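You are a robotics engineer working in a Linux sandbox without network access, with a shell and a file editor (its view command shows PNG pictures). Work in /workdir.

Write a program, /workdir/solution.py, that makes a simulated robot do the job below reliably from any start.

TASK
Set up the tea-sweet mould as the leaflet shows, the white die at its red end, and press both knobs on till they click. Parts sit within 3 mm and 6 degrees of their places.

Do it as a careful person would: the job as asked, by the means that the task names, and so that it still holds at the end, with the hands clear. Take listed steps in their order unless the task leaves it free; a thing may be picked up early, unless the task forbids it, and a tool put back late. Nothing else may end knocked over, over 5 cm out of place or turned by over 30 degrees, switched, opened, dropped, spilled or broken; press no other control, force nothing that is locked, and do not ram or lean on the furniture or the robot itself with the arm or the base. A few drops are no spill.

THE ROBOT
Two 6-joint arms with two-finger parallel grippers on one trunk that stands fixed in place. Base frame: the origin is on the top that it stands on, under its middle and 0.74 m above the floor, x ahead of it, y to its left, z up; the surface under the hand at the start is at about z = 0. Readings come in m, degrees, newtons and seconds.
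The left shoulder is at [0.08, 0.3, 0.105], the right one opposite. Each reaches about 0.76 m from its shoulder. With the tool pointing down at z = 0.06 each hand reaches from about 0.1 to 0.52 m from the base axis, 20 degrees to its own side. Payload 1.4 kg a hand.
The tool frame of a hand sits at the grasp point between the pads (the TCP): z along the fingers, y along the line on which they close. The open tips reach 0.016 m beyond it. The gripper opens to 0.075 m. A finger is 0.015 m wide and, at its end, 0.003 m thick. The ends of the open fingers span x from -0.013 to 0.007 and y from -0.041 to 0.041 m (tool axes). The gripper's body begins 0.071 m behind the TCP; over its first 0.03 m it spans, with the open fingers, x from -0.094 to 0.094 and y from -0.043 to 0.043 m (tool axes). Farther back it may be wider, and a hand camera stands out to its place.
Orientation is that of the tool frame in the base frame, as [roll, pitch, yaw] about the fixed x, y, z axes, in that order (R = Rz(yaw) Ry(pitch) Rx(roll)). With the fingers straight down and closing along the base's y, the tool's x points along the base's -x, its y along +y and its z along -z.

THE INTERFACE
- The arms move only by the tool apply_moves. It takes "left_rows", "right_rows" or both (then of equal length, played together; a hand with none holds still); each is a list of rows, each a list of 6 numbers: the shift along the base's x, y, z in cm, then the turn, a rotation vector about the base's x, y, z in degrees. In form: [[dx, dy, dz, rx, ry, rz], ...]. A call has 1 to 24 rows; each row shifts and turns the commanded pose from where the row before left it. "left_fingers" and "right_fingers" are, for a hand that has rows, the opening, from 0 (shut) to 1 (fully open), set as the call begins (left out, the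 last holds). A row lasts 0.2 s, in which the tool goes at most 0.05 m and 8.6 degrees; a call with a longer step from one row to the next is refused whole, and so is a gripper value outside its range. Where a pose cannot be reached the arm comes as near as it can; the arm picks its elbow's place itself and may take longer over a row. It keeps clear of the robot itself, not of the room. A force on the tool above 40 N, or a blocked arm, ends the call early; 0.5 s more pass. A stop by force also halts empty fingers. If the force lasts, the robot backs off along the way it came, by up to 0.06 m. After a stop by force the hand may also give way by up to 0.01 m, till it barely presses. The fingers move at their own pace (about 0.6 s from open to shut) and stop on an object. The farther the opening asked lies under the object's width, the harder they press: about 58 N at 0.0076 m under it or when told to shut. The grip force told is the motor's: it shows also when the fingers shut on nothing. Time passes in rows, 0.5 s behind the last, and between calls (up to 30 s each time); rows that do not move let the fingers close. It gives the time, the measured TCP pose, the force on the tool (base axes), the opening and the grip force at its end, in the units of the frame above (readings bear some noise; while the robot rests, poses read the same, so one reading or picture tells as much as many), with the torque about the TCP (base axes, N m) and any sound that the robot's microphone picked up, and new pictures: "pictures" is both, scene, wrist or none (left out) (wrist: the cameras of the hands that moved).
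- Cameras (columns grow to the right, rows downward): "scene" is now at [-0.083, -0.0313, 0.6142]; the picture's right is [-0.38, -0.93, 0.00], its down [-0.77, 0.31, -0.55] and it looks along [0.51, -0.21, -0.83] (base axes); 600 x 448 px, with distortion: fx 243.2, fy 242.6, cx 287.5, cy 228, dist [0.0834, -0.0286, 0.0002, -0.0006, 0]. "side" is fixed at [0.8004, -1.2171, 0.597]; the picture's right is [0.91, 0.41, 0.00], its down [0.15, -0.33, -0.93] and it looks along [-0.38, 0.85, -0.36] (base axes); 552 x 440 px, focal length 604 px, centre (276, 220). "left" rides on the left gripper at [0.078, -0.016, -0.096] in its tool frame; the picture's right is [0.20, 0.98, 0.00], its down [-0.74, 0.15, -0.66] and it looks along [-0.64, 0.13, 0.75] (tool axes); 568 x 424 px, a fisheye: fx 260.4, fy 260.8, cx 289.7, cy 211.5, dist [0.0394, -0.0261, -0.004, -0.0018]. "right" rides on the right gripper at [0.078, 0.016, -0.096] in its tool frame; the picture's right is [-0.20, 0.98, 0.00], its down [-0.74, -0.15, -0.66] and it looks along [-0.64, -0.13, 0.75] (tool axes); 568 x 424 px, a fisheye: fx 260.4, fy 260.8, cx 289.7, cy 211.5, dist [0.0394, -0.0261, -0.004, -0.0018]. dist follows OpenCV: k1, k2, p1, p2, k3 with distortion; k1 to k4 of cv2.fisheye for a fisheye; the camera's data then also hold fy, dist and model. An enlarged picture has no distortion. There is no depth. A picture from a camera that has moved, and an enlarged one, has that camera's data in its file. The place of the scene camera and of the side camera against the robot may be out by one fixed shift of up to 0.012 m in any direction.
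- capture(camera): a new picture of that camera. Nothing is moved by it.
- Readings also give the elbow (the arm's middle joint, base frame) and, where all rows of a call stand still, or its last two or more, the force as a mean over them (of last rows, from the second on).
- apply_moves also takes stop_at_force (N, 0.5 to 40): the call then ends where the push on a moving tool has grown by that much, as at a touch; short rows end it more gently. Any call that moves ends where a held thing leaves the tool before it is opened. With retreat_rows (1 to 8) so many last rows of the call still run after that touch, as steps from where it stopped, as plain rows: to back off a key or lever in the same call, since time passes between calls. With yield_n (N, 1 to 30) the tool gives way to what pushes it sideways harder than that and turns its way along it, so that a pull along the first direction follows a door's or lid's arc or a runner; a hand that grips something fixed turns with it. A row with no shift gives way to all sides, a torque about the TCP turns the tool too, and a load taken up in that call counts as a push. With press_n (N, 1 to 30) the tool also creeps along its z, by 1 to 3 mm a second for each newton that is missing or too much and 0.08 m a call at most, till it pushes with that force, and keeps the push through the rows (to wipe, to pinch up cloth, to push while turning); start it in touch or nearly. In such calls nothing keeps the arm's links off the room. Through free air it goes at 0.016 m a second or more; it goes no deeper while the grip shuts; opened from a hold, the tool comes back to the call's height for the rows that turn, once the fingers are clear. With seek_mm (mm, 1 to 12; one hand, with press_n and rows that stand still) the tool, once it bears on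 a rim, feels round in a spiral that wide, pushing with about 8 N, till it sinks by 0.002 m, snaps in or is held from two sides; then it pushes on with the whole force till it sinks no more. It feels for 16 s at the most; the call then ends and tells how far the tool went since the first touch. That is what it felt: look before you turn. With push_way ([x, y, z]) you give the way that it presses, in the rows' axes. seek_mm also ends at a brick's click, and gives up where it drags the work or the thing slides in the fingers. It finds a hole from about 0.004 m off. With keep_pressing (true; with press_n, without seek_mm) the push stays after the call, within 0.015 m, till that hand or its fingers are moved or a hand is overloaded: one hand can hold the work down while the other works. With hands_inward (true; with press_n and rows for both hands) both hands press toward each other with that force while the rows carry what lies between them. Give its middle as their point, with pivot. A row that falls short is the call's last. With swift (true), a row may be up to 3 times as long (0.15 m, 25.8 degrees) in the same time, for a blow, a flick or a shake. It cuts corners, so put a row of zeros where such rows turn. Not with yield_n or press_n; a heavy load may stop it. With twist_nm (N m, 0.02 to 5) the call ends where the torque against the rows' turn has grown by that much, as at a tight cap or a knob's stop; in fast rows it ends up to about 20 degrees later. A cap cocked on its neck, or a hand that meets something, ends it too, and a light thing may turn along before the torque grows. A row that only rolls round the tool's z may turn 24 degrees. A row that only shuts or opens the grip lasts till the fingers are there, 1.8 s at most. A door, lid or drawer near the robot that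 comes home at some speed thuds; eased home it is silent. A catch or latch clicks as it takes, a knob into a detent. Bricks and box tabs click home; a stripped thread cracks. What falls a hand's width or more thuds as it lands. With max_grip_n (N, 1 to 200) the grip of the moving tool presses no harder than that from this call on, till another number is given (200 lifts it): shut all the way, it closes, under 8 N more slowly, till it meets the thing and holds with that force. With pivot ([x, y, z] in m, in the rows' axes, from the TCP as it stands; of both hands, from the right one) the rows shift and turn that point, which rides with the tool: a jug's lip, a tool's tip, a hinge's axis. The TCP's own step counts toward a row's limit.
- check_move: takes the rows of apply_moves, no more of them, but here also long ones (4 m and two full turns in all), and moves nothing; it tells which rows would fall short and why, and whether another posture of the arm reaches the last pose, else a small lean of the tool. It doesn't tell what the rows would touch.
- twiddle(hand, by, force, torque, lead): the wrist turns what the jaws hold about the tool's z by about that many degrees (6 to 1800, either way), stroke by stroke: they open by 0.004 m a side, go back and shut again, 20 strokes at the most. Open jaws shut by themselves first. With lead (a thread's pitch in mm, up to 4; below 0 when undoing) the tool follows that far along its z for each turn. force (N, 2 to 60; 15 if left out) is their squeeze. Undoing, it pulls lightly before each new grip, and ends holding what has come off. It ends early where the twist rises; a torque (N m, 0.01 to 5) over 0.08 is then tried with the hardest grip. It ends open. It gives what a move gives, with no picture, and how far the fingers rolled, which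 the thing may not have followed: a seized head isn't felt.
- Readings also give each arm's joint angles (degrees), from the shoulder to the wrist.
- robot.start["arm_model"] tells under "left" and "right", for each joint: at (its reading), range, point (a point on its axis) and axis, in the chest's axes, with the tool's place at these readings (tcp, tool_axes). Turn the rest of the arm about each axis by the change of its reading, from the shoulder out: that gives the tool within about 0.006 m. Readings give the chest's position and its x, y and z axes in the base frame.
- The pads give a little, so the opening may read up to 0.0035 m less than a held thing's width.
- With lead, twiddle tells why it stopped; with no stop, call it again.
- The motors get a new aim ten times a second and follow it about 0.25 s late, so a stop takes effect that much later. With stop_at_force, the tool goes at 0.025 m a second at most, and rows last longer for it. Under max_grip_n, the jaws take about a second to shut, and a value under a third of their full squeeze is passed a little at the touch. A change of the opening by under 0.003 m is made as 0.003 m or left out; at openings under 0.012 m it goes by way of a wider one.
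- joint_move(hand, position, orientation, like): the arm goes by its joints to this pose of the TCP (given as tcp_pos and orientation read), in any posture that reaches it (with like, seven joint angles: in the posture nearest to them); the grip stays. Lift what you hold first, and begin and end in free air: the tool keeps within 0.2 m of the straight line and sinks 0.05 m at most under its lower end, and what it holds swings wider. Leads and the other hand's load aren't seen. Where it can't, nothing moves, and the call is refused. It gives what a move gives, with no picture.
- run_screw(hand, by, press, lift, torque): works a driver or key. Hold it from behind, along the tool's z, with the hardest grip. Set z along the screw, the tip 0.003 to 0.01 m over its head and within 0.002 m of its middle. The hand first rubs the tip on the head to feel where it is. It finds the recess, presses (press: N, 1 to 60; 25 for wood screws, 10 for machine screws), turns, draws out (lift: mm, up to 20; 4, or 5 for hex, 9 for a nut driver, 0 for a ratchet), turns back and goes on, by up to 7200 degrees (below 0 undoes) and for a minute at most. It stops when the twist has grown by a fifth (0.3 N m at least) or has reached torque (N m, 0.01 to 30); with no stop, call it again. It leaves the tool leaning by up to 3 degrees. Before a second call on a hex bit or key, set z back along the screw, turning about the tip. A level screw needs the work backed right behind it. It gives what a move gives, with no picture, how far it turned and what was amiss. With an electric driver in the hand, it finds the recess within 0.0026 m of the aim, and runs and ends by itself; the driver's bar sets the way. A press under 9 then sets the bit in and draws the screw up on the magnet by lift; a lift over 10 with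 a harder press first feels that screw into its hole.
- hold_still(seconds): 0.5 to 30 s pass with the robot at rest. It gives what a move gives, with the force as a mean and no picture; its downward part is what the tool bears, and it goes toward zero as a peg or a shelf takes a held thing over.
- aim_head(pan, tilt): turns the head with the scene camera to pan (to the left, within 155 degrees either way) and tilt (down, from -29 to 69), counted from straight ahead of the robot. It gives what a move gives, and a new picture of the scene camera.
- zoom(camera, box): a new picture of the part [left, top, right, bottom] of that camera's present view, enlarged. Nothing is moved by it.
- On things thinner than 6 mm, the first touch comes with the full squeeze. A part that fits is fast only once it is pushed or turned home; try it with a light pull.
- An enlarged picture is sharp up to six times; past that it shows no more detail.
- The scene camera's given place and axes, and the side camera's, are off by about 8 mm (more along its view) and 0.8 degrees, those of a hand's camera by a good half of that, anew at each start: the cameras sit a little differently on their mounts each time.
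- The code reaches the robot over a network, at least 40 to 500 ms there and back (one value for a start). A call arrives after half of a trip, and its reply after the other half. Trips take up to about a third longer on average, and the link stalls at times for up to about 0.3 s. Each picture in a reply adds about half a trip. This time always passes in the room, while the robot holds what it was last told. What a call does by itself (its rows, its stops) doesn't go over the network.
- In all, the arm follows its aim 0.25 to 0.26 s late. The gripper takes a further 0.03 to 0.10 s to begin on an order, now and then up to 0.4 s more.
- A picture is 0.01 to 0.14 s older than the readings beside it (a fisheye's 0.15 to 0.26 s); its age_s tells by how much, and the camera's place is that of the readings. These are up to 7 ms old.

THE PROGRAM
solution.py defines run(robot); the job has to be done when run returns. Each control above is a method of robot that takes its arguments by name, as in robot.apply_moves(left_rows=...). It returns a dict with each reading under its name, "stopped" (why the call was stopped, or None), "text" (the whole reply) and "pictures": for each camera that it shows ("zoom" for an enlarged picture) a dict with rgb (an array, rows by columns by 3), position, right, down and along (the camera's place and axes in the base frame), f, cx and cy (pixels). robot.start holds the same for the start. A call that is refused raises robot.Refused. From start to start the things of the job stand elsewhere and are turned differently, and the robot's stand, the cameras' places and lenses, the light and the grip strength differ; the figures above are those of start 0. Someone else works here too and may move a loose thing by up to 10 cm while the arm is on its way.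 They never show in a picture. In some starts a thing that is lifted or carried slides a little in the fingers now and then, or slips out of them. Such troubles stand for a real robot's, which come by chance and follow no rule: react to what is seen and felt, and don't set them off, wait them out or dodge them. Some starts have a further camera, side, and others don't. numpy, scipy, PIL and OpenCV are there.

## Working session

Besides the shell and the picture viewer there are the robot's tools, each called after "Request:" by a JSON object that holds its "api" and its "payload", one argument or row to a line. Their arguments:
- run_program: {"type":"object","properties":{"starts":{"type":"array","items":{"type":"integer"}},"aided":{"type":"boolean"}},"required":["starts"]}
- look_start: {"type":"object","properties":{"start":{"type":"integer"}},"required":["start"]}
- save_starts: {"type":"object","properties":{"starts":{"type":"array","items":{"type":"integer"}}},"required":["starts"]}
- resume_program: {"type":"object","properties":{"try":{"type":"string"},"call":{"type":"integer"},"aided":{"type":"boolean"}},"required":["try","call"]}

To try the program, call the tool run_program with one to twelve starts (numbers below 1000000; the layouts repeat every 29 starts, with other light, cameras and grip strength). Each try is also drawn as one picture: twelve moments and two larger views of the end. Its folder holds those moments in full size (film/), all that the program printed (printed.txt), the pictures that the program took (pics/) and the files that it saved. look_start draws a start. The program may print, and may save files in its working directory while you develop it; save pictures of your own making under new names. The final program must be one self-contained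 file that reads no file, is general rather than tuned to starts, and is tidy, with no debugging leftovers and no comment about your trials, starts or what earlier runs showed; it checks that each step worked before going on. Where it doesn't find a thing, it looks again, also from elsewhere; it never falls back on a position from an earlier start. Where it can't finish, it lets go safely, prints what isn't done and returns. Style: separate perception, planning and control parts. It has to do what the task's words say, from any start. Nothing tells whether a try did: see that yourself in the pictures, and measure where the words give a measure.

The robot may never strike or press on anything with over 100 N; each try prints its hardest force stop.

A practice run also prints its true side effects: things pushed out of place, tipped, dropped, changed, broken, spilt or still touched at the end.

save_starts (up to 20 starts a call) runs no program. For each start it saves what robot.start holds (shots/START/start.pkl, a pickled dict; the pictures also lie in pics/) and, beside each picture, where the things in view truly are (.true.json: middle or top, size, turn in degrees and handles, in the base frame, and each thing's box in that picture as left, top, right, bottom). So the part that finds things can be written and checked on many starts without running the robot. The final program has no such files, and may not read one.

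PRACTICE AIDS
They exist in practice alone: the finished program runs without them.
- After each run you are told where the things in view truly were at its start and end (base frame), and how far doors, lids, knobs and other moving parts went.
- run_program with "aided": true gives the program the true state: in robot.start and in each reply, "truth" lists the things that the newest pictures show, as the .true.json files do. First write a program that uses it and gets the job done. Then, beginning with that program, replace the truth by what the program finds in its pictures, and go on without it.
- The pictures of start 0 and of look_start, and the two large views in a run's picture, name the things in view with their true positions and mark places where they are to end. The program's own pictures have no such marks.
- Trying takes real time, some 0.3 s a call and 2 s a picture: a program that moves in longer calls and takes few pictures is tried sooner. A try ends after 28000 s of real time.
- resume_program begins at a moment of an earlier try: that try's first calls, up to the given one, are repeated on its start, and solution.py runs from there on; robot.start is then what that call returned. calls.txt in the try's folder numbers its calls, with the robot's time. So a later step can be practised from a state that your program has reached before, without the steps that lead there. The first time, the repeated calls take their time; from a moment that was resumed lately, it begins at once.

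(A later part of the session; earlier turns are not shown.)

```bash
cd /workdir && cat src/a_geometry.py src/b_kinematics.py src/c_shapes.py
```

```text
import itertools
from dataclasses import dataclass, replace

import cv2
import numpy as np
from scipy.optimize import least_squares
from scipy.spatial import ConvexHull

# =====================================================================================================
# Geometry (metres and radians; a pose is a 4 x 4 matrix)
# =====================================================================================================

MM = 0.001
DEG = np.pi / 180
X, Y, UP = np.eye(3)


def unit(v):
    v = np.asarray(v, float)
    return v / np.maximum(np.linalg.norm(v, axis=-1, keepdims=True), 1e-12)


def rot(vector):
    return cv2.Rodrigues(np.asarray(vector, float))[0]


def rotvec(R):
    return cv2.Rodrigues(np.ascontiguousarray(R[:3, :3]))[0].ravel()


def pose(R=None, p=(0, 0, 0)):
    T = np.eye(4)
    if R is not None:
        T[:3, :3] = R
    T[:3, 3] = p
    return T


def flat_pose(x, y, z=0.0, yaw=0.0):
    return pose(rot(UP * yaw), (x, y, z))


def inv(T):
    return pose(T[:3, :3].T, -T[:3, :3].T @ T[:3, 3])


def apply(T, points):
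    return np.asarray(points, float) @ T[:3, :3].T + T[:3, 3]


def twist(xi):
    """The pose for a shift xi[:3] and a rotation vector xi[3:]."""
    return pose(rot(xi[3:]), xi[:3])


def untwist(T):
    return np.r_[T[:3, 3], rotvec(T)]


def shifted(T, shift):
    return pose(T[:3, :3], T[:3, 3] + shift)


def gap(A, B):
    """The distance between the origins of two poses."""
    return np.linalg.norm(A[:3, 3] - B[:3, 3])


def alike(A, B, distance, angle):
    return gap(A, B) < distance and np.linalg.norm(rotvec(inv(A) @ B)) < angle


def levelled(T):
    return flat_pose(T[0, 3], T[1, 3], 0, yaw_of(T))


def camera_pose(picture):
    return pose(rot(rotvec(np.array([picture["right"], picture["down"], picture["along"]]).T)), picture["position"])


def yaw_of(T):
    return np.arctan2(T[1, 0], T[0, 0])


def wrap(angle, period=2 * np.pi):
    return (angle + period / 2) % period - period / 2


def from_euler(degrees):
    roll, pitch, yaw = np.radians(degrees)
    return rot(UP * yaw) @ rot(Y * pitch) @ rot(X * roll)


def to_euler(R):
    return np.degrees([np.arctan2(R[2, 1], R[2, 2]), np.arcsin(np.clip(-R[2, 0], -1, 1)), yaw_of(R)])


class Kinematics:
    """One arm: a yaw joint, three parallel pitch joints, a sideways wrist joint and a roll joint."""

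    JOINTS = [0, 1, 3, 4, 5, 6]

    def __init__(self, model, chest):
        self.at = np.radians(model["at"])[self.JOINTS]
        self.limits = np.radians(model["range"])[self.JOINTS]
        self.points = apply(chest, np.array(model["point"])[self.JOINTS])
        self.axes = unit(np.array(model["axis"])[self.JOINTS] @ chest[:3, :3].T)
        self.tool = chest @ pose(rot(rotvec(np.array(model["tool_axes"]).T)), model["tcp"])
        self.foot = self.points[0] * (1, 1, 0)
        self.out = unit(np.cross(self.axes[1], UP))
        # The wrist point is where the last two axes cross.
        wrist = self.points[5] + self.axes[5] * ((self.points[4] - self.points[5]) @ self.axes[5])
        self.wrist_in_tool = apply(inv(self.tool), wrist)
        chain = [self._in_plane(p - self.foot, self.out) for p in (*self.points[1:4], wrist)]
        self.shoulder = chain[0]
        self.links = np.diff(chain)
        straight = self.at[2] - np.angle(self.links[1] / self.links[0])
        self.limits[2, 0] = straight + 12 * DEG

    @staticmethod
    def _in_plane(v, out):
        """A vector of the arm's plane as a complex number whose angle grows with the pitch joints."""
        return complex(v[2], v @ out)

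    def forward(self, q):
        T = np.eye(4)
        for axis, point, turn in zip(self.axes, self.points, q - self.at):
            R = rot(axis * turn)
            T = T @ pose(R, point - R @ point)
        return T @ self.tool

    def inverse(self, T, bend=0.0):
        """The elbow-up joint angles for a tool pose, or for the nearest that leaves the elbow bent by `bend`."""
        wrist = apply(T, self.wrist_in_tool) - self.foot
        out = unit(wrist * (1, 1, 0))
        swing = np.arctan2(np.cross(self.out, out)[2], self.out @ out)
        R = rot(-UP * swing) @ T[:3, :3] @ self.tool[:3, :3].T
        pitch_axis, side_axis, roll_axis = self.axes[3:]
        roll_now = R @ roll_axis
        side = np.arcsin(np.clip(roll_now @ pitch_axis, -1, 1)) - np.arcsin(roll_axis @ pitch_axis)
        side *= np.sign(np.cross(side_axis, roll_axis) @ pitch_axis)
        pitch = np.angle(self._in_plane(roll_now, self.out) / self._in_plane(roll_axis, self.out))
        roll = rotvec(rot(-side_axis * side) @ rot(-pitch_axis * pitch) @ R) @ roll_axis
        span = self._in_plane(wrist, out) - self.links[2] * np.exp(1j * pitch) - self.shoulder
        upper, fore = abs(self.links[:2])
        span *= min(1, abs(upper + fore * np.exp(1j * bend)) / abs(span))
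        cosine = (abs(span) ** 2 + upper ** 2 - fore ** 2) / (2 * upper * abs(span))
        elbow = span / abs(span) * upper * np.exp(-1j * np.arccos(np.clip(cosine, -1, 1)))
        first, second = np.angle(elbow / self.links[0]), np.angle((span - elbow) / self.links[1])
        return wrap(self.at + (swing * self.axes[0][2], first, second - first, pitch - second, side, roll))

    def slack(self, q):
        """How far each joint is from its nearer limit."""
        return np.minimum(q - self.limits[:, 0], self.limits[:, 1] - q)


class ArmModel:
    """Where a hand and its camera truly are for given readings: each joint reads off by a fixed angle
    and droops under the arm's weight, and the arm and its camera sit a little off their given places."""

    def __init__(self, start, hand):
        self.hand = hand
        self.kinematics = Kinematics(start["arm_model"][hand], pose(np.array(start["chest axes"]).T, start["chest position"]))
        self.given_mount = inv(self.read_pose(start)) @ camera_pose(start["pictures"][hand])
        self.offsets = np.zeros(6)
        self.mount_error = np.eye(4)
        self.stand = np.eye(4)

    def read_pose(self, reply):
        return pose(from_euler(reply[self.hand + "_orientation"]), reply[self.hand + "_tcp_pos"])

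    @property
    def foot(self):
        return apply(self.stand, self.kinematics.foot) * (1, 1, 0)

    def errors(self, q):
        upper_arm, hand = np.sin(q[1]), np.sin(q[1:4].sum())
        return self.offsets + np.radians((0, 0.6 * upper_arm + 0.13 * hand, 0.13 * hand, 0.7 * hand, 0.7 * np.cos(q[4]), 0))

    def tool(self, q):
        return self.stand @ self.kinematics.forward(q + self.errors(q))

    def camera(self, q):
        return self.tool(q) @ self.given_mount @ self.mount_error

    def joints(self, T, bend=0.0):
        q = self.kinematics.inverse(inv(self.stand) @ T, bend)
        return q - self.errors(q - self.offsets)

    def nearest_joints(self, T):
        return np.clip(self.joints(T, 16 * DEG), *(self.kinematics.limits + (DEG, -DEG)).T)

class Box:
    def __init__(self, size, centre=(0, 0, 0)):
        self.half, self.centre = np.array(size) * MM / 2, np.array(centre) * MM
        self.vertices = self.centre + self.half * list(itertools.product((-1, 1), repeat=3))

    def distance(self, points):
        d = abs(points - self.centre) - self.half
        return np.linalg.norm(np.maximum(d, 0), axis=-1) + np.minimum(d.max(-1), 0)


class Cylinder:
    """An upright turned body, from (radius, height) pairs. Distances are to the plain cylinder around it."""

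    def __init__(self, *profile):
        radii, heights = np.array(profile).T * MM
        self.half, self.centre = np.array((radii.max(), np.ptp(heights) / 2)), UP * (heights.max() + heights.min()) / 2
        self.vertices = np.vstack([circle((0, 0, z), radius, 48)[0] for radius, z in profile])

    def distance(self, points):
        p = points - self.centre
        d = np.stack([np.hypot(p[..., 0], p[..., 1]), abs(p[..., 2])], -1) - self.half
        return np.linalg.norm(np.maximum(d, 0), axis=-1) + np.minimum(d.max(-1), 0)


class Hull:
    def __init__(self, vertices):
        self.vertices = np.array(vertices) * MM
        self.planes = ConvexHull(self.vertices).equations

    def distance(self, points):
        return (points @ self.planes[:, :3].T + self.planes[:, 3]).max(-1)


def line(a, b, count):
    """Points and tangents of a straight edge that is given in mm."""
    a, b = np.array(a) * MM, np.array(b) * MM
    return a + (np.arange(count)[:, None] + 0.5) / count * (b - a), np.tile(unit(b - a), (count, 1))


def circle(centre, radius, count):
    """Points and tangents of a level rim that is given in mm."""
    a = (np.arange(count) + 0.5) / count * 2 * np.pi
    return (centre + radius * np.c_[np.cos(a), np.sin(a), 0 * a]) * MM, np.c_[-np.sin(a), np.cos(a), 0 * a]


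def joined(edges):
    return tuple(map(np.vstack, zip(*edges)))


def outline(vertices, eye, count):
    """Points and tangents along the silhouette of a convex body, clockwise as the eye sees it."""
    rays = vertices - eye
    along = unit(unit(rays).mean(0))
    right = unit(np.cross(along, X if abs(along[0]) < 0.9 else Y))
    flat = rays @ np.c_[right, np.cross(along, right)] / np.maximum(rays @ along, 1e-3)[:, None]
    ring = cv2.convexHull((flat * 1000).astype(np.float32), returnPoints=False).ravel()
    corners = vertices[np.r_[ring, ring[0]]]
    run = np.r_[0, np.cumsum(np.linalg.norm(np.diff(unit(corners - eye), axis=0), axis=1))]
    at = (np.arange(count) + 0.5) / count * run[-1]
    points = np.stack([np.interp(at, run, column) for column in corners.T], -1)
    return points, unit(np.diff(corners, axis=0)[np.searchsorted(run, at) - 1])


def skin(vertices, spacing):
    """Points that cover the surface of a convex body."""
    points = []
    for corners in vertices[ConvexHull(vertices).simplices]:
        n = int(np.ptp(corners, axis=0).max() / spacing * 2) + 1
        points.append(np.array([(i, j, n - i - j) for i in range(n + 1) for j in range(n + 1 - i)]) @ corners / n)
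    points = np.vstack([vertices] + points)
    return points[np.unique(np.round(points / spacing), axis=0, return_index=True)[1]]


# =====================================================================================================
# The parts, as the leaflet shows them, and the hand (sizes in mm)
# =====================================================================================================

DIE_ORDER = ("white", "yellow", "green", "pink", "blue", "black")
SOCKETS = (-105, -63, -21, 21, 63, 105)
GROOVES = (-135, 135)
PEGS = (-160, 160)
MOULD_TOP, SOCKET_DEPTH, GROOVE_DEPTH, PEG_TOP = 28, 11, 6, 76
TRAY_FLOOR = 7 * MM
ON_SIDE = rot(X * np.pi / 2)


class Kind:
    """A convex part with its origin in its middle. It may rest in any of the attitudes `rests`."""

    solid_colour = True

    def __init__(self, name, colour, solid, rests=(np.eye(3),)):
        self.name, self.colour, self.solid, self.rests = name, colour, solid, rests
        self.round = isinstance(solid, Cylinder)
        self.width = np.ptp(solid.vertices[:, 1])
        self.skin = skin(solid.vertices, max(7 * MM, self.width / 6))
        self.turns = [flat_pose(0, 0, 0, yaw) for yaw in np.radians(np.arange(0, 360, 15 if self.round else 180))]

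    def depth(self, R):
        """How far the part reaches below its origin in this attitude."""
        return -(self.solid.vertices @ R[2, :3]).min()

    def edges(self, eye):
        return outline(self.solid.vertices, eye, 90)

    def probes(self, eye):
        """Points that show the part's colour, and points just beside it that do not."""
        points, tangents = outline(self.solid.vertices, eye, 28)
        outward = unit(np.cross(tangents, points - eye))
        return np.vstack([points - outward * 3 * MM, points[::2] * 0.4]), points + outward * 4 * MM


class Bar(Kind):
    """A glossy square bar. A face that is seen at a glancing angle only mirrors what lies around it."""

    def edges(self, eye):
        half, corners = self.solid.half, self.solid.vertices
        seen = (abs(eye) - half) / np.linalg.norm(eye) > 0.2
        return outline(corners[((corners * eye > 0) & seen).any(1) | ~seen.any()], eye, 90)


class Die(Kind):
    """A flower die. Its flower is on its upper face, which has a sharp rim."""

    FACE = 18.85

    def __init__(self, colour):
        solid = Cylinder((13, -self.FACE), (14, 1.4 - self.FACE), (14, self.FACE - 2.8), (12, self.FACE))
        super().__init__(colour + " die", colour, solid, (np.eye(3), ON_SIDE))

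    def edges(self, eye):
        points, tangents = circle((0, 0, self.FACE), 12, 44)
        near = (points[:, :2] @ unit(eye[:2]) > 2 * MM) & (eye[2] > (self.FACE + 8) * MM)
        return joined([super().edges(eye), (points[near], tangents[near])])


class Plank(Kind):
    """A long piece of wood that is known by its top face and the holes in it."""

    solid_colour = False

    def __init__(self, name, colour, solid, holes):
        super().__init__(name, colour, solid)
        self.holes = holes
        self.x, self.y = solid.half[:2] / MM
        self.bottom, self.top = solid.vertices[[0, -1], 2] / MM

    def long_edges(self, y):
        return [line((-self.x, y, self.top), (self.x, y, self.top), 56)]

    def edge_list(self, eye):
        x, y = self.x, self.y
        edges = [circle((at, 0, self.top), radius, int(12 + radius)) for at, radius in self.holes]
        for s in (-1, 1):
            edges += self.long_edges(s * y) + [line((s * x, -y, self.top), (s * x, y, self.top), 14)]
            if s * eye[1] > (y + 25) * MM:
                edges.append(line((-x, s * y, self.bottom), (x, s * y, self.bottom), 36))
            if s * eye[0] > (x + 25) * MM:
                edges.append(line((s * x, -y, self.bottom), (s * x, y, self.bottom), 10))
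        return edges

    def edges(self, eye):
        return joined(self.edge_list(eye))

    def probes(self, eye):
        x, y = self.x - 18, self.y - 6
        inside = [line((-x, s * y, self.top), (x, s * y, self.top), 16)[0] for s in (-1, 1)]
        points, tangents = outline(self.solid.vertices, eye, 48)
        return np.vstack(inside), points + unit(np.cross(tangents, points - eye)) * 7 * MM


class Mould(Plank):
    """The base. Its origin is on the table, and its red end is at -x."""

    def __init__(self):
        super().__init__("mould", "mould wood", Box((380.3, 79.8, 25.2), (0, 0, MOULD_TOP - 12.6)),
                         [(at, 14.36) for at in SOCKETS])

    def long_edges(self, y):
        spans = ((-self.x, -144, 8), (-126, 126, 40), (144, self.x, 8))
        return [line((a, y, self.top), (b, y, self.top), count) for a, b, count in spans]

    def edge_list(self, eye):
        across = [at + side for at in GROOVES for side in (-8.8, 8.8)] + [15.7 - self.x]
        return super().edge_list(eye) + [line((x, -self.y, self.top), (x, self.y, self.top), 14) for x in across]


class Leaflet(Kind):
    """The leaflet on its stand. Its origin is the middle of its lower edge, and it leans towards +y."""

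    FACE = np.array([(-210, 0, 1), (210, 0, 1), (210, 149, 264), (-210, 149, 264)])

    def __init__(self):
        super().__init__("leaflet", "white", Hull([*self.FACE, (-210, 193, 0), (210, 193, 0)]))

    def edges(self, eye):
        return outline(self.FACE * MM, eye, 120)

    def probes(self, eye):
        middle = self.FACE.mean(0) * MM
        rim = self.edges(eye)[0][::2] - middle
        return middle + np.vstack([rim * 0.92, rim[::3] * 0.5]), middle + rim * 1.08


class Mast(Kind):
    """The foot of the mast that bears the robot's head. It is known by the dark square block on it."""

    solid_colour = False
    POLE = Hull(np.vstack([circle((0, 0, 110), 32, 12)[0], circle((0, 0, 80), 32, 12)[0], circle((-160, 0, 550), 20, 12)[0]]) / MM)

    def __init__(self):
        super().__init__("mast", None, Cylinder((50, 0), (50, 80)))

    def edges(self, eye):
        return joined([line((34, -27, 80), (34, 27, 80), 20)] + [line((-27, y, 80), (27, y, 80), 20) for y in (-34, 34)])


MAST = Mast()
MOULD = Mould()
LEAFLET = Leaflet()
PEG = Kind("peg", "brass", Cylinder((6, MOULD_TOP), (6, PEG_TOP - 3), (4, PEG_TOP)))
BOARD = Plank("board", "light wood", Box((356, 54, 20)), [(at, 15.2) for at in SOCKETS] + [(at, 6.5) for at in PEGS])
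STICK = Bar("stick", "rosewood", Box((120, 16, 22)), (np.eye(3), ON_SIDE))
KNOB = Kind("knob", "rosewood", Cylinder((13, -13), (13, 8.5), (10.85, 11.3), (9.15, 13)), (np.eye(3), ON_SIDE))
DIES = [Die(colour) for colour in DIE_ORDER]


class Group:
    """Pieces, each a kind and its pose, as one shape. They hide each other, and `screens` hide them too."""

    solid_colour = False
    SIGHT = np.array([1.5, 3, 5, 8, 12, 17, 23, 30, 38, 47, 58, 70, 85]) * MM

    def __init__(self, pieces, screens=()):
        self.pieces, self.screens = pieces, screens
        self.known = []

    def edges(self, eye):
        for near, edges in self.known:
            if np.linalg.norm(near - eye) < 4 * MM:
                return edges
        self.known.append((eye, joined(self.free_edges(piece, eye) for piece in self.pieces)))
        return self.known[-1][1]

    def free_edges(self, piece, eye):
        kind, T = piece
        points, tangents = kind.edges(apply(inv(T), eye))
        points, tangents = apply(T, points), tangents @ T[:3, :3].T
        for other in (*self.pieces, *self.screens):
            if other is not piece:
                sight = points[:, None] + unit(eye - points)[:, None] * self.SIGHT[:, None]
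                free = (other[0].solid.distance(apply(inv(other[1]), sight)) > 0.4 * MM + 0.03 * self.SIGHT).all(1)
                points, tangents = points[free], tangents[free]
        return points, tangents


MAX_OPENING = 75 * MM


class Hand:
    """The gripper at a given opening, in the tool frame."""

    solid_colour = False
    PAD = 10 * MM       # how far beyond the tool's origin a part is gripped
    TIP = np.array([(7, 0, 16), (-5.5, 0, 16), (7, 2.6, 16), (-5.5, 2.6, 16),
                    (7, 0, -12), (7, 7, -12), (-29, 0, -12), (-29, 7, -12)]) * MM
    ROOT = np.array([(7, 0, -12), (7, 7, -12), (-29, 0, -12), (-29, 7, -12), (-54, 1, -39), (-54, 19, -39),
                     (7, 2, -52), (7, 25, -52), (-54, 2, -52), (-54, 25, -52)]) * MM
    SLIDE = Box((102, 28, 19), (-43, 14, -61.5)).vertices
    PALM = Box((102, 96, 26), (-43, 0, -76)).vertices
    MOTOR = Cylinder((32, -188), (32, -88)).vertices - X * 44.5 * MM
    CAMERA = Box((30, 56, 30), (91, 0, -108)).vertices
    BRACKET = Box((90, 40, 24), (35, 0, -116)).vertices
    RIDGES = (((6.1, 2.2, 14), (6.1, 6.3, -9)), ((6.3, 7.5, -14), (6.4, 15.8, -34)),
              ((-5.5, -0.6, 14), (-27.2, 0.1, -10)), ((-30.5, 0.4, -14), (-46.9, 1.6, -32)))
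    FINGER_SKIN = np.vstack([skin(TIP, 4 * MM), skin(ROOT, 7 * MM), skin(SLIDE, 16 * MM)])
    BODY_SKIN = np.vstack([skin(body, 16 * MM) for body in (PALM, MOTOR, CAMERA, BRACKET)])

    def __init__(self, opening):
        self.opening = opening

    def on_side(self, points, side):
        return (points + Y * self.opening / 2) * (1, side, 1)

    def bodies(self, sides=(-1, 1)):
        """The convex pieces that the hand's camera sees, with the fingers on these sides."""
        return ([self.on_side(piece, side) for piece in (self.TIP, self.ROOT) for side in sides]
                + [self.on_side(self.SLIDE, side) for side in (-1, 1)] + [self.PALM])

    def skin(self):
        return np.vstack([self.on_side(self.FINGER_SKIN, side) for side in (-1, 1)] + [self.BODY_SKIN])

    def edges(self, eye):
        points, tangents = joined(line(a, b, 11) for a, b in self.RIDGES)
        return np.vstack([self.on_side(points, side) for side in (-1, 1)]), np.vstack([tangents * (1, -1, 1), tangents])


@dataclass
class Step:
    kind: Kind
    seat: np.ndarray    # the part's final pose in the mould's frame
    entry: float        # how far above its seat it first meets its hole or peg
    title: str


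def leaflet_steps():
    def step(kind, along, bottom, entry, title, yaw=0.0):
        return Step(kind, flat_pose(along * MM, 0, bottom * MM + kind.depth(np.eye(3)), yaw), entry * MM, title)

    ends = ("red", "plain")
    board = MOULD_TOP - GROOVE_DEPTH + 22
    return ([step(STICK, at, MOULD_TOP - GROOVE_DEPTH, GROOVE_DEPTH, f"rest stick at the {end} end", np.pi / 2)
             for at, end in zip(GROOVES, ends)]
            + [step(die, at, MOULD_TOP - SOCKET_DEPTH, SOCKET_DEPTH, die.name) for die, at in zip(DIES, SOCKETS)]
            + [step(BOARD, 0, board, PEG_TOP - board, "six-hole board")]
            + [step(KNOB, at, board + 20, PEG_TOP - board - 20, f"knob at the {end} end") for at, end in zip(PEGS, ends)])


@dataclass(eq=False)
class Part:
    kind: Kind
    T: np.ndarray = None        # where it was last seen; None while it is in a hand or lost
    seat: np.ndarray = None     # its pose in the mould's frame, once it is there

    def bodies(self):
        return [] if self.T is None else [apply(self.T, self.kind.solid.vertices)]


@dataclass
class Load:
    part: Part
    hold: np.ndarray            # the tool's pose in the part's frame


class Mishap(Exception):
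    """Something did not go as planned."""


class World:
    """What is known of the table."""

    def __init__(self, steps):
        self.mould = self.leaflet = None
        self.mast = np.eye(4)
        self.parts = [Part(step.kind) for step in steps]

    def move_mould(self, T):
        self.mould = levelled(T)
        for part in self.parts:
            if part.seat is not None:
                part.T = self.mould @ part.seat

    def assembly(self):
        """The mould with all that sits in it, in the mould's frame."""
        return Group([(MOULD, np.eye(4))] + [(PEG, flat_pose(at * MM, 0)) for at in PEGS]
                     + [(part.kind, part.seat) for part in self.parts if part.seat is not None])

    def floors(self):
        """The heights of the table, the mould and, once it is on, the board."""
        return [0.0, MOULD_TOP * MM] + [part.T[2, 3] + BOARD.top * MM for part in self.seated(BOARD)]

    def floor_at(self, points):
        x, y = abs(apply(inv(self.mould), points).T[:2] / MM)
        level = sum((x < plank.x) & (y < plank.y) for plank in (MOULD, BOARD)[:len(self.floors()) - 1])
        return np.array(self.floors())[level]

    def seated(self, kind):
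        return [part for part in self.parts if part.seat is not None and part.kind is kind]

    def loose(self, kind=None):
        return [part for part in self.parts if part.seat is None and kind in (None, part.kind)]
```

```bash
cd /workdir && cat src/d_vision.py
```

```text
# =====================================================================================================
# Perception
# =====================================================================================================

# The shades of each colour against the table's: log(red / green), log(blue / green), their spread, and the
# range of log brightness. The further shades are those of shadow, sheen and mirrored wood.
COLOURS = {
    "white": [(0.06, -0.02, 0.03, -0.5, 0.8), (0.14, -0.08, 0.035, -0.8, -0.1)],
    "black": [(0.06, 0.04, 0.06, -4.0, -0.65), (0.2, -0.08, 0.06, -4.0, -1.4), (0.33, -0.25, 0.08, -4.0, -1.75)],
    "blue": [(-0.30, 0.46, 0.16, -1.8, 0.2)],
    "green": [(-0.28, -0.26, 0.11, -1.4, 0.3)],
    "pink": [(0.40, 0.09, 0.08, -0.6, 0.5), (0.5, 0.02, 0.06, -1.0, -0.3)],
    "yellow": [(0.20, -0.95, 0.15, -1.2, 0.4)],
    "rosewood": [(0.56, -0.19, 0.09, -2.5, -0.8), (0.7, -0.42, 0.09, -2.6, -1.5), (0.42, -0.08, 0.05, -1.4, -0.7),
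                 (0.31, -0.03, 0.04, -1.0, -0.5), (0.22, 0.0, 0.035, -0.7, -0.1)],
    "table": [(0.0, 0.0, 0.028, -0.7, 0.3)],
    "tray wood": [(0.35, -0.30, 0.05, -1.6, -0.55), (0.26, -0.2, 0.04, -1.1, -0.4)],
    "mould wood": [(0.34, -0.44, 0.06, -1.3, 0.3)],
    "light wood": [(0.22, -0.37, 0.06, -1.1, 0.4)],
    "red": [(1.1, -0.05, 0.25, -0.9, 0.2)],
}
PART_COLOURS = (*DIE_ORDER, "rosewood")


class View:
    """One picture, with the camera's pose T in the base frame."""

    def __init__(self, picture, T=None):
        self.T = camera_pose(picture) if T is None else T
        self.focal = np.array([picture["f"], picture.get("fy", picture["f"])])
        self.centre = np.array([picture["cx"], picture["cy"]]) - 0.5
        self.model, self.dist = picture.get("model"), picture.get("dist")
        self.image = cv2.GaussianBlur(picture["rgb"].astype(np.float32), (0, 0), 0.7) + 4
        self.size = np.array(self.image.shape[1::-1])
        self.blind = cv2.dilate((self.image.max(2) < 14).astype(np.uint8), np.ones((15, 15))) * (self.model == "fisheye")
        self.hidden = self.blind.copy()
        self.table = None
        self._odds, self._shares = None, {}

    @property
    def eye(self):
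        return self.T[:3, 3]

    def project(self, points):
        x, y, z = np.moveaxis(apply(inv(self.T), points), -1, 0)
        k = self.dist
        if self.model == "fisheye":
            r = np.hypot(x, y) + 1e-12
            angle = np.arctan2(r, z)
            scale = angle * np.polyval([*k[::-1], 1], np.minimum(angle, 1.3) ** 2) / r
        else:
            scale = 1 / np.maximum(z, 2e-3)
            if self.model == "radial":
                scale *= np.polyval([k[1], k[0], 1], np.minimum((x * x + y * y) * scale ** 2, 2.0))
        return np.stack([x * scale, y * scale], -1) * self.focal + self.centre

    def rays(self, pixels):
        flat = (np.asarray(pixels, float) - self.centre) / self.focal
        seen = np.linalg.norm(flat, axis=-1, keepdims=True) + 1e-12
        true, k = seen, self.dist
        for _ in range(6 if self.model else 0):
            terms = [*k[::-1], 1] if self.model == "fisheye" else [k[1], k[0], 1]
            true = seen / np.polyval(terms, np.minimum(true, 1.3) ** 2)
        angle = true if self.model == "fisheye" else np.arctan(true)
        return np.concatenate([flat / seen * np.sin(angle), np.cos(angle)], -1) @ self.T[:3, :3].T

    def on_plane(self, pixels, z):
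        rays = self.rays(pixels)
        return self.eye + rays * ((z - self.eye[2]) / np.minimum(rays[..., 2:], -1e-3))

    def lookup(self, image, pixels):
        x, y = np.moveaxis(np.clip(np.rint(pixels), 0, self.size - 1).astype(int), -1, 0)
        return image[y, x]

    def shows(self, pixels):
        return ((pixels > 3) & (pixels < self.size - 4)).all(-1) & (self.lookup(self.hidden, pixels) == 0)

    def hide(self, bodies):
        """Marks what these convex bodies cover, instead of what was marked before."""
        covered = np.zeros_like(self.blind)
        for vertices in bodies:
            if ((vertices - self.eye) @ self.T[:3, 2]).max() > 0.02:
                polygon = self.project(outline(vertices, self.eye, 60)[0])
                cv2.fillPoly(covered, [np.clip(polygon, -2e4, 2e4).round().astype(np.int32)], 1)
        self.hidden = self.blind | cv2.dilate(covered, np.ones((2 * int(self.focal[0] / 200) + 3,) * 2))

    def tints(self):
        red, green, blue = np.moveaxis(cv2.GaussianBlur(self.image, (0, 0), 0.6), -1, 0)
        return np.log(np.dstack([red / green, blue / green, (red + green + blue) / 3]))

    def balance(self, known=None):
        """Takes the table's colour as the reference for all others; `known` is from this camera's last picture."""
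        grid = np.stack(np.meshgrid(np.arange(0.1, 0.55, 0.005), np.arange(-0.6, 0.35, 0.005), 0.0), -1).reshape(-1, 3)
        pixels = self.project(grid)
        tints = self.lookup(self.tints(), pixels[self.shows(pixels)])
        self.table = np.array([-0.07, -0.01, 5.0]) if known is None else known
        for width in (0.2, 0.08, 0.04) if known is None else (0.04,):
            near = (np.linalg.norm(tints[:, :2] - self.table[:2], axis=1) < width) & (tints[:, 2] > self.table[2] - 0.8)
            if near.sum() > 150:
                self.table = np.r_[np.median(tints[near, :2], axis=0), np.percentile(tints[near, 2], 65)]
        return self.table

    def share(self, colour):
        """For each pixel, from 0 to 1, how surely it has this colour."""
        if self._odds is None:
            a, b, light = np.moveaxis(self.tints() - self.table.astype(np.float32), -1, 0)

            def odds(a0, b0, spread, darkest, lightest):
                miss = ((a - a0) ** 2 + (b - b0) ** 2) / spread ** 2 + ((light - np.clip(light, darkest, lightest)) / 0.1) ** 2
                return np.square(np.square(6 / (6 + miss)))

            self._odds = {name: np.max([odds(*shade) for shade in shades], axis=0) for name, shades in COLOURS.items()}
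        if colour not in self._shares:
            rivals = sum(odds * (0.3 if name in PART_COLOURS and colour in PART_COLOURS else 1)
                         for name, odds in self._odds.items() if name != colour)
            self._shares[colour] = self._odds[colour] / (self._odds[colour] + rivals + 0.002)
        return self._shares[colour]


def project_edges(view, T, shape):
    """The shape's edge points that the view shows: base-frame points, pixels and outward normals in the picture."""
    points, tangents = shape.edges(apply(inv(T), view.eye))
    points = apply(T, points)
    pixels = view.project(points)
    along = unit(view.project(points + tangents @ T[:3, :3].T * 1e-4) - pixels)
    shown = view.shows(pixels)
    return points[shown], pixels[shown], np.c_[along[:, 1], -along[:, 0]][shown]


def find_edges(view, pixels, normals, reach, colour):
    """How far along each normal the picture's edge lies, and how clear it is. With a colour, that has to end there."""
    steps = np.arange(-np.ceil(reach) - 3, np.ceil(reach) + 3.1, 0.5)

    def profile(image):
        lines = [(pixels + side * normals[:, ::-1] * (1, -1))[:, None] + steps[:, None] * normals[:, None]
                 for side in (-1.2, 0, 1.2)]
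        return sum(cv2.remap(image, at.astype(np.float32), None, cv2.INTER_LINEAR, borderMode=cv2.BORDER_REPLICATE)
                   for at in lines) / 3

    values = profile(view.image)
    slope = np.linalg.norm(values[:, 2:] - values[:, :-2], axis=2)
    before, here, after = slope[:, 4:-6], slope[:, 5:-5], slope[:, 6:-4]
    clear = np.minimum(here / (values[:, 6:-6].mean(2) + 30) / 0.1, 1) * ((here >= before) & (here > after))
    if colour:
        share = profile(view.share(colour))
        inner, outer = share[:, :-12] + share[:, 2:-10], share[:, 12:] + share[:, 10:-2]
        clear = clear * np.clip((inner - outer) * 0.7 + 0.3, 0.15, 1)
    best = (clear * (1 + 0.002 * here) * np.exp(-0.5 * (steps[6:-6] / reach) ** 2)).argmax(1)
    a, b, c, clear = (column[np.arange(len(best)), best] for column in (before, here, after, clear))
    return steps[6:-6][best] + 0.25 * np.clip((a - c) / (a - 2 * b + c - 1e-6), -2, 2), clear


@dataclass
class Fit:
    T: np.ndarray
    information: np.ndarray     # about a shift and a turn of the shape's origin, in base axes
    matched: int                # edge points that lie on an edge of the picture
    shown: int
    quality: float              # up to 1; it counts clear edges for more than faint ones

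    def good(self, least, share):
        return self.matched >= max(least, share * self.shown)


def fit_pose(shape, views, start, spread, prior=None, axes=None, reaches=(7, 5, 3, 2, 1.2, 0.8, 0.8)):
    """Moves a shape until its edges lie on the pictures' edges.

    `spread` tells how far it may be from `prior`: three shifts and three turns, along and about the
    frame `axes` (base axes at the shape's origin, if left out). `reaches` are search ranges in mm.
    """
    T, prior = start, start if prior is None else prior
    axes = pose(p=prior[:3, 3]) if axes is None else axes
    stiffness = np.diag(np.asarray(spread, float) ** -2)
    for reach in reaches:
        rows, misses, weights, scales = [np.zeros((0, 6))], [[]], [[]], [[]]
        for view in views:
            points, pixels, normals = project_edges(view, T, shape)
            if len(points) == 0:
                continue
            slopes = np.stack([((view.project(points + step) - pixels) * normals).sum(1) for step in np.eye(3) * 1e-5], 1) / 1e-5
            span = np.clip(reach * MM * np.median(np.linalg.norm(slopes, axis=1)), 2, 30)
            miss, clear = find_edges(view, pixels, normals, span, shape.colour if shape.solid_colour and reach >= 2 else None)
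            rows.append(np.c_[slopes, np.cross(points - axes[:3, 3], slopes)] @ np.kron(np.eye(2), axes[:3, :3]))
            misses.append(miss), weights.append(clear * (clear > 0.08)), scales.append(np.full(len(miss), span / 3.5))
        J, miss, weight, scale = np.vstack(rows), *map(np.concatenate, (misses, weights, scales))
        offset, step = untwist(inv(axes) @ T @ inv(prior) @ axes), np.zeros(6)
        for widen in (3, 2, 1, 1, 1):
            w = weight / (1 + ((miss - J @ step) / (scale * widen)) ** 2) / np.maximum(scale * 2, 0.8) ** 2
            step = np.linalg.solve(J.T * w @ J + stiffness, J.T * w @ miss - stiffness @ offset)
        T = axes @ twist(step) @ inv(axes) @ T
    to_base = np.kron(np.eye(2), axes[:3, :3])
    to_base[:3, 3:] = np.cross(axes[:3, :3].T, T[:3, 3] - axes[:3, 3]).T
    J = J @ np.linalg.inv(to_base)
    matched = (abs(miss - J @ to_base @ step) < 1.6 * scale) & (weight > 0.15)
    return Fit(T, J.T * w @ J, int(matched.sum()), len(miss), np.sqrt(weight[matched]).sum() / (len(miss) + 15))


def turned_guesses(shape, view, T, span, count=4):
    """The likeliest poses of a shape if the camera looks up to `span` degrees off its given direction."""
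    points, _, normals = project_edges(view, T, shape)
    if len(points) < 20:
        return [T]
    light = np.log(view.image + 30)
    across, down = cv2.Sobel(light, -1, 1, 0) / 8, cv2.Sobel(light, -1, 0, 1) / 8
    slopes = [np.linalg.norm(across * np.cos(a) + down * np.sin(a), axis=2) for a in np.arange(8) * np.pi / 8]
    evidence = np.dstack([cv2.GaussianBlur(np.minimum(slope, 0.06), (0, 0), view.focal[0] / 130) for slope in slopes])
    evidence = (evidence - 0.7 * evidence.mean(2, keepdims=True)) * (view.hidden == 0)[..., None]
    bins = np.rint(np.arctan2(normals[:, 1], normals[:, 0]) / np.pi * 8).astype(int) % 8
    pans, rolls = np.arange(-span, span + 0.1, 0.7), np.arange(-span, span + 0.1, 1.5)
    turns = np.radians(list(itertools.product(pans, pans, rolls)))
    moves = [view.T @ pose(rot(turn)) @ inv(view.T) for turn in turns]
    scores = np.array([view.lookup(evidence, view.project(apply(move, points)))[np.arange(len(bins)), bins].mean()
                       for move in moves])
    guesses = []
    for _ in range(count):
        best = scores.argmax()
        guesses.append(moves[best] @ T)
        scores[np.linalg.norm(turns - turns[best], axis=1) < 3 * DEG] = -1
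    return guesses


def colour_match(kind, view, T, shifts=np.zeros((1, 3))):
    """For the part at each shift of T, up to 1: how well its colour fills its outline and ends there."""
    share = view.share(kind.colour)
    means = []
    for probes, least in zip(kind.probes(apply(inv(T), view.eye)), (0.75, 0.6)):
        pixels = view.project(apply(T, probes) + shifts[:, None])
        shown = view.shows(pixels)
        means.append((view.lookup(share, pixels) * shown).sum(1) / np.maximum(shown.sum(1), least * len(probes)))
    return means[0] * (1 - means[1]) ** 1.5


def search(kind, view, allowed, floor=TRAY_FLOOR / 2, rests=(np.eye(3),)):
    """Poses in which the part may rest in this picture, with their scores. `allowed` picks the places to try."""
    mask = ((view.share(kind.colour) > 0.5) & (view.hidden == 0)).astype(np.uint8)
    count, labels, stats, _ = cv2.connectedComponentsWithStats(cv2.morphologyEx(mask, cv2.MORPH_OPEN, np.ones((2, 2))))
    size = np.ptp(kind.solid.vertices, axis=0)
    pitch, yaw_step = (3 * MM, 15 * DEG) if kind.round else (4 * MM, 6 * DEG) if kind is STICK else (10 * MM, 4 * DEG)
    found = []
    for label in np.flatnonzero(stats[1:, 4] > 25) + 1:
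        pixels = np.argwhere(labels == label)[:, ::-1]
        for rest in rests:
            height = floor + kind.depth(rest)
            if kind is LEAFLET:
                spots = view.on_plane(pixels, 0.02) * (1, 1, 0)
            else:
                spots = view.on_plane(pixels, height)
            spots = np.unique(np.round(spots[allowed(spots), :2] / pitch), axis=0) * pitch
            if len(spots) * pitch ** 2 < 0.3 * size[0] * size[1]:
                continue
            spots = spots[::len(spots) // 1500 + 1]
            middle = spots.mean(0)
            shifts = np.c_[spots - middle, np.zeros(len(spots))]
            spin = 1e-9 if kind.round and rest[2, 2] > 0.5 else 2 * np.pi if kind is LEAFLET else np.pi
            poses = [flat_pose(*middle, height, yaw) @ pose(rest) for yaw in np.arange(0, spin, yaw_step)]
            scores = np.array([colour_match(kind, view, T, shifts) for T in poses])
            for _ in range(2):
                turn, spot = np.unravel_index(scores.argmax(), scores.shape)
                if scores[turn, spot] > 0.25:
                    found.append((scores[turn, spot], shifted(poses[turn], shifts[spot])))
                scores[:, np.linalg.norm(shifts - shifts[spot], axis=1) < size[1] * 1.3] = 0
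    return sorted(found, key=lambda hit: -hit[0])
```

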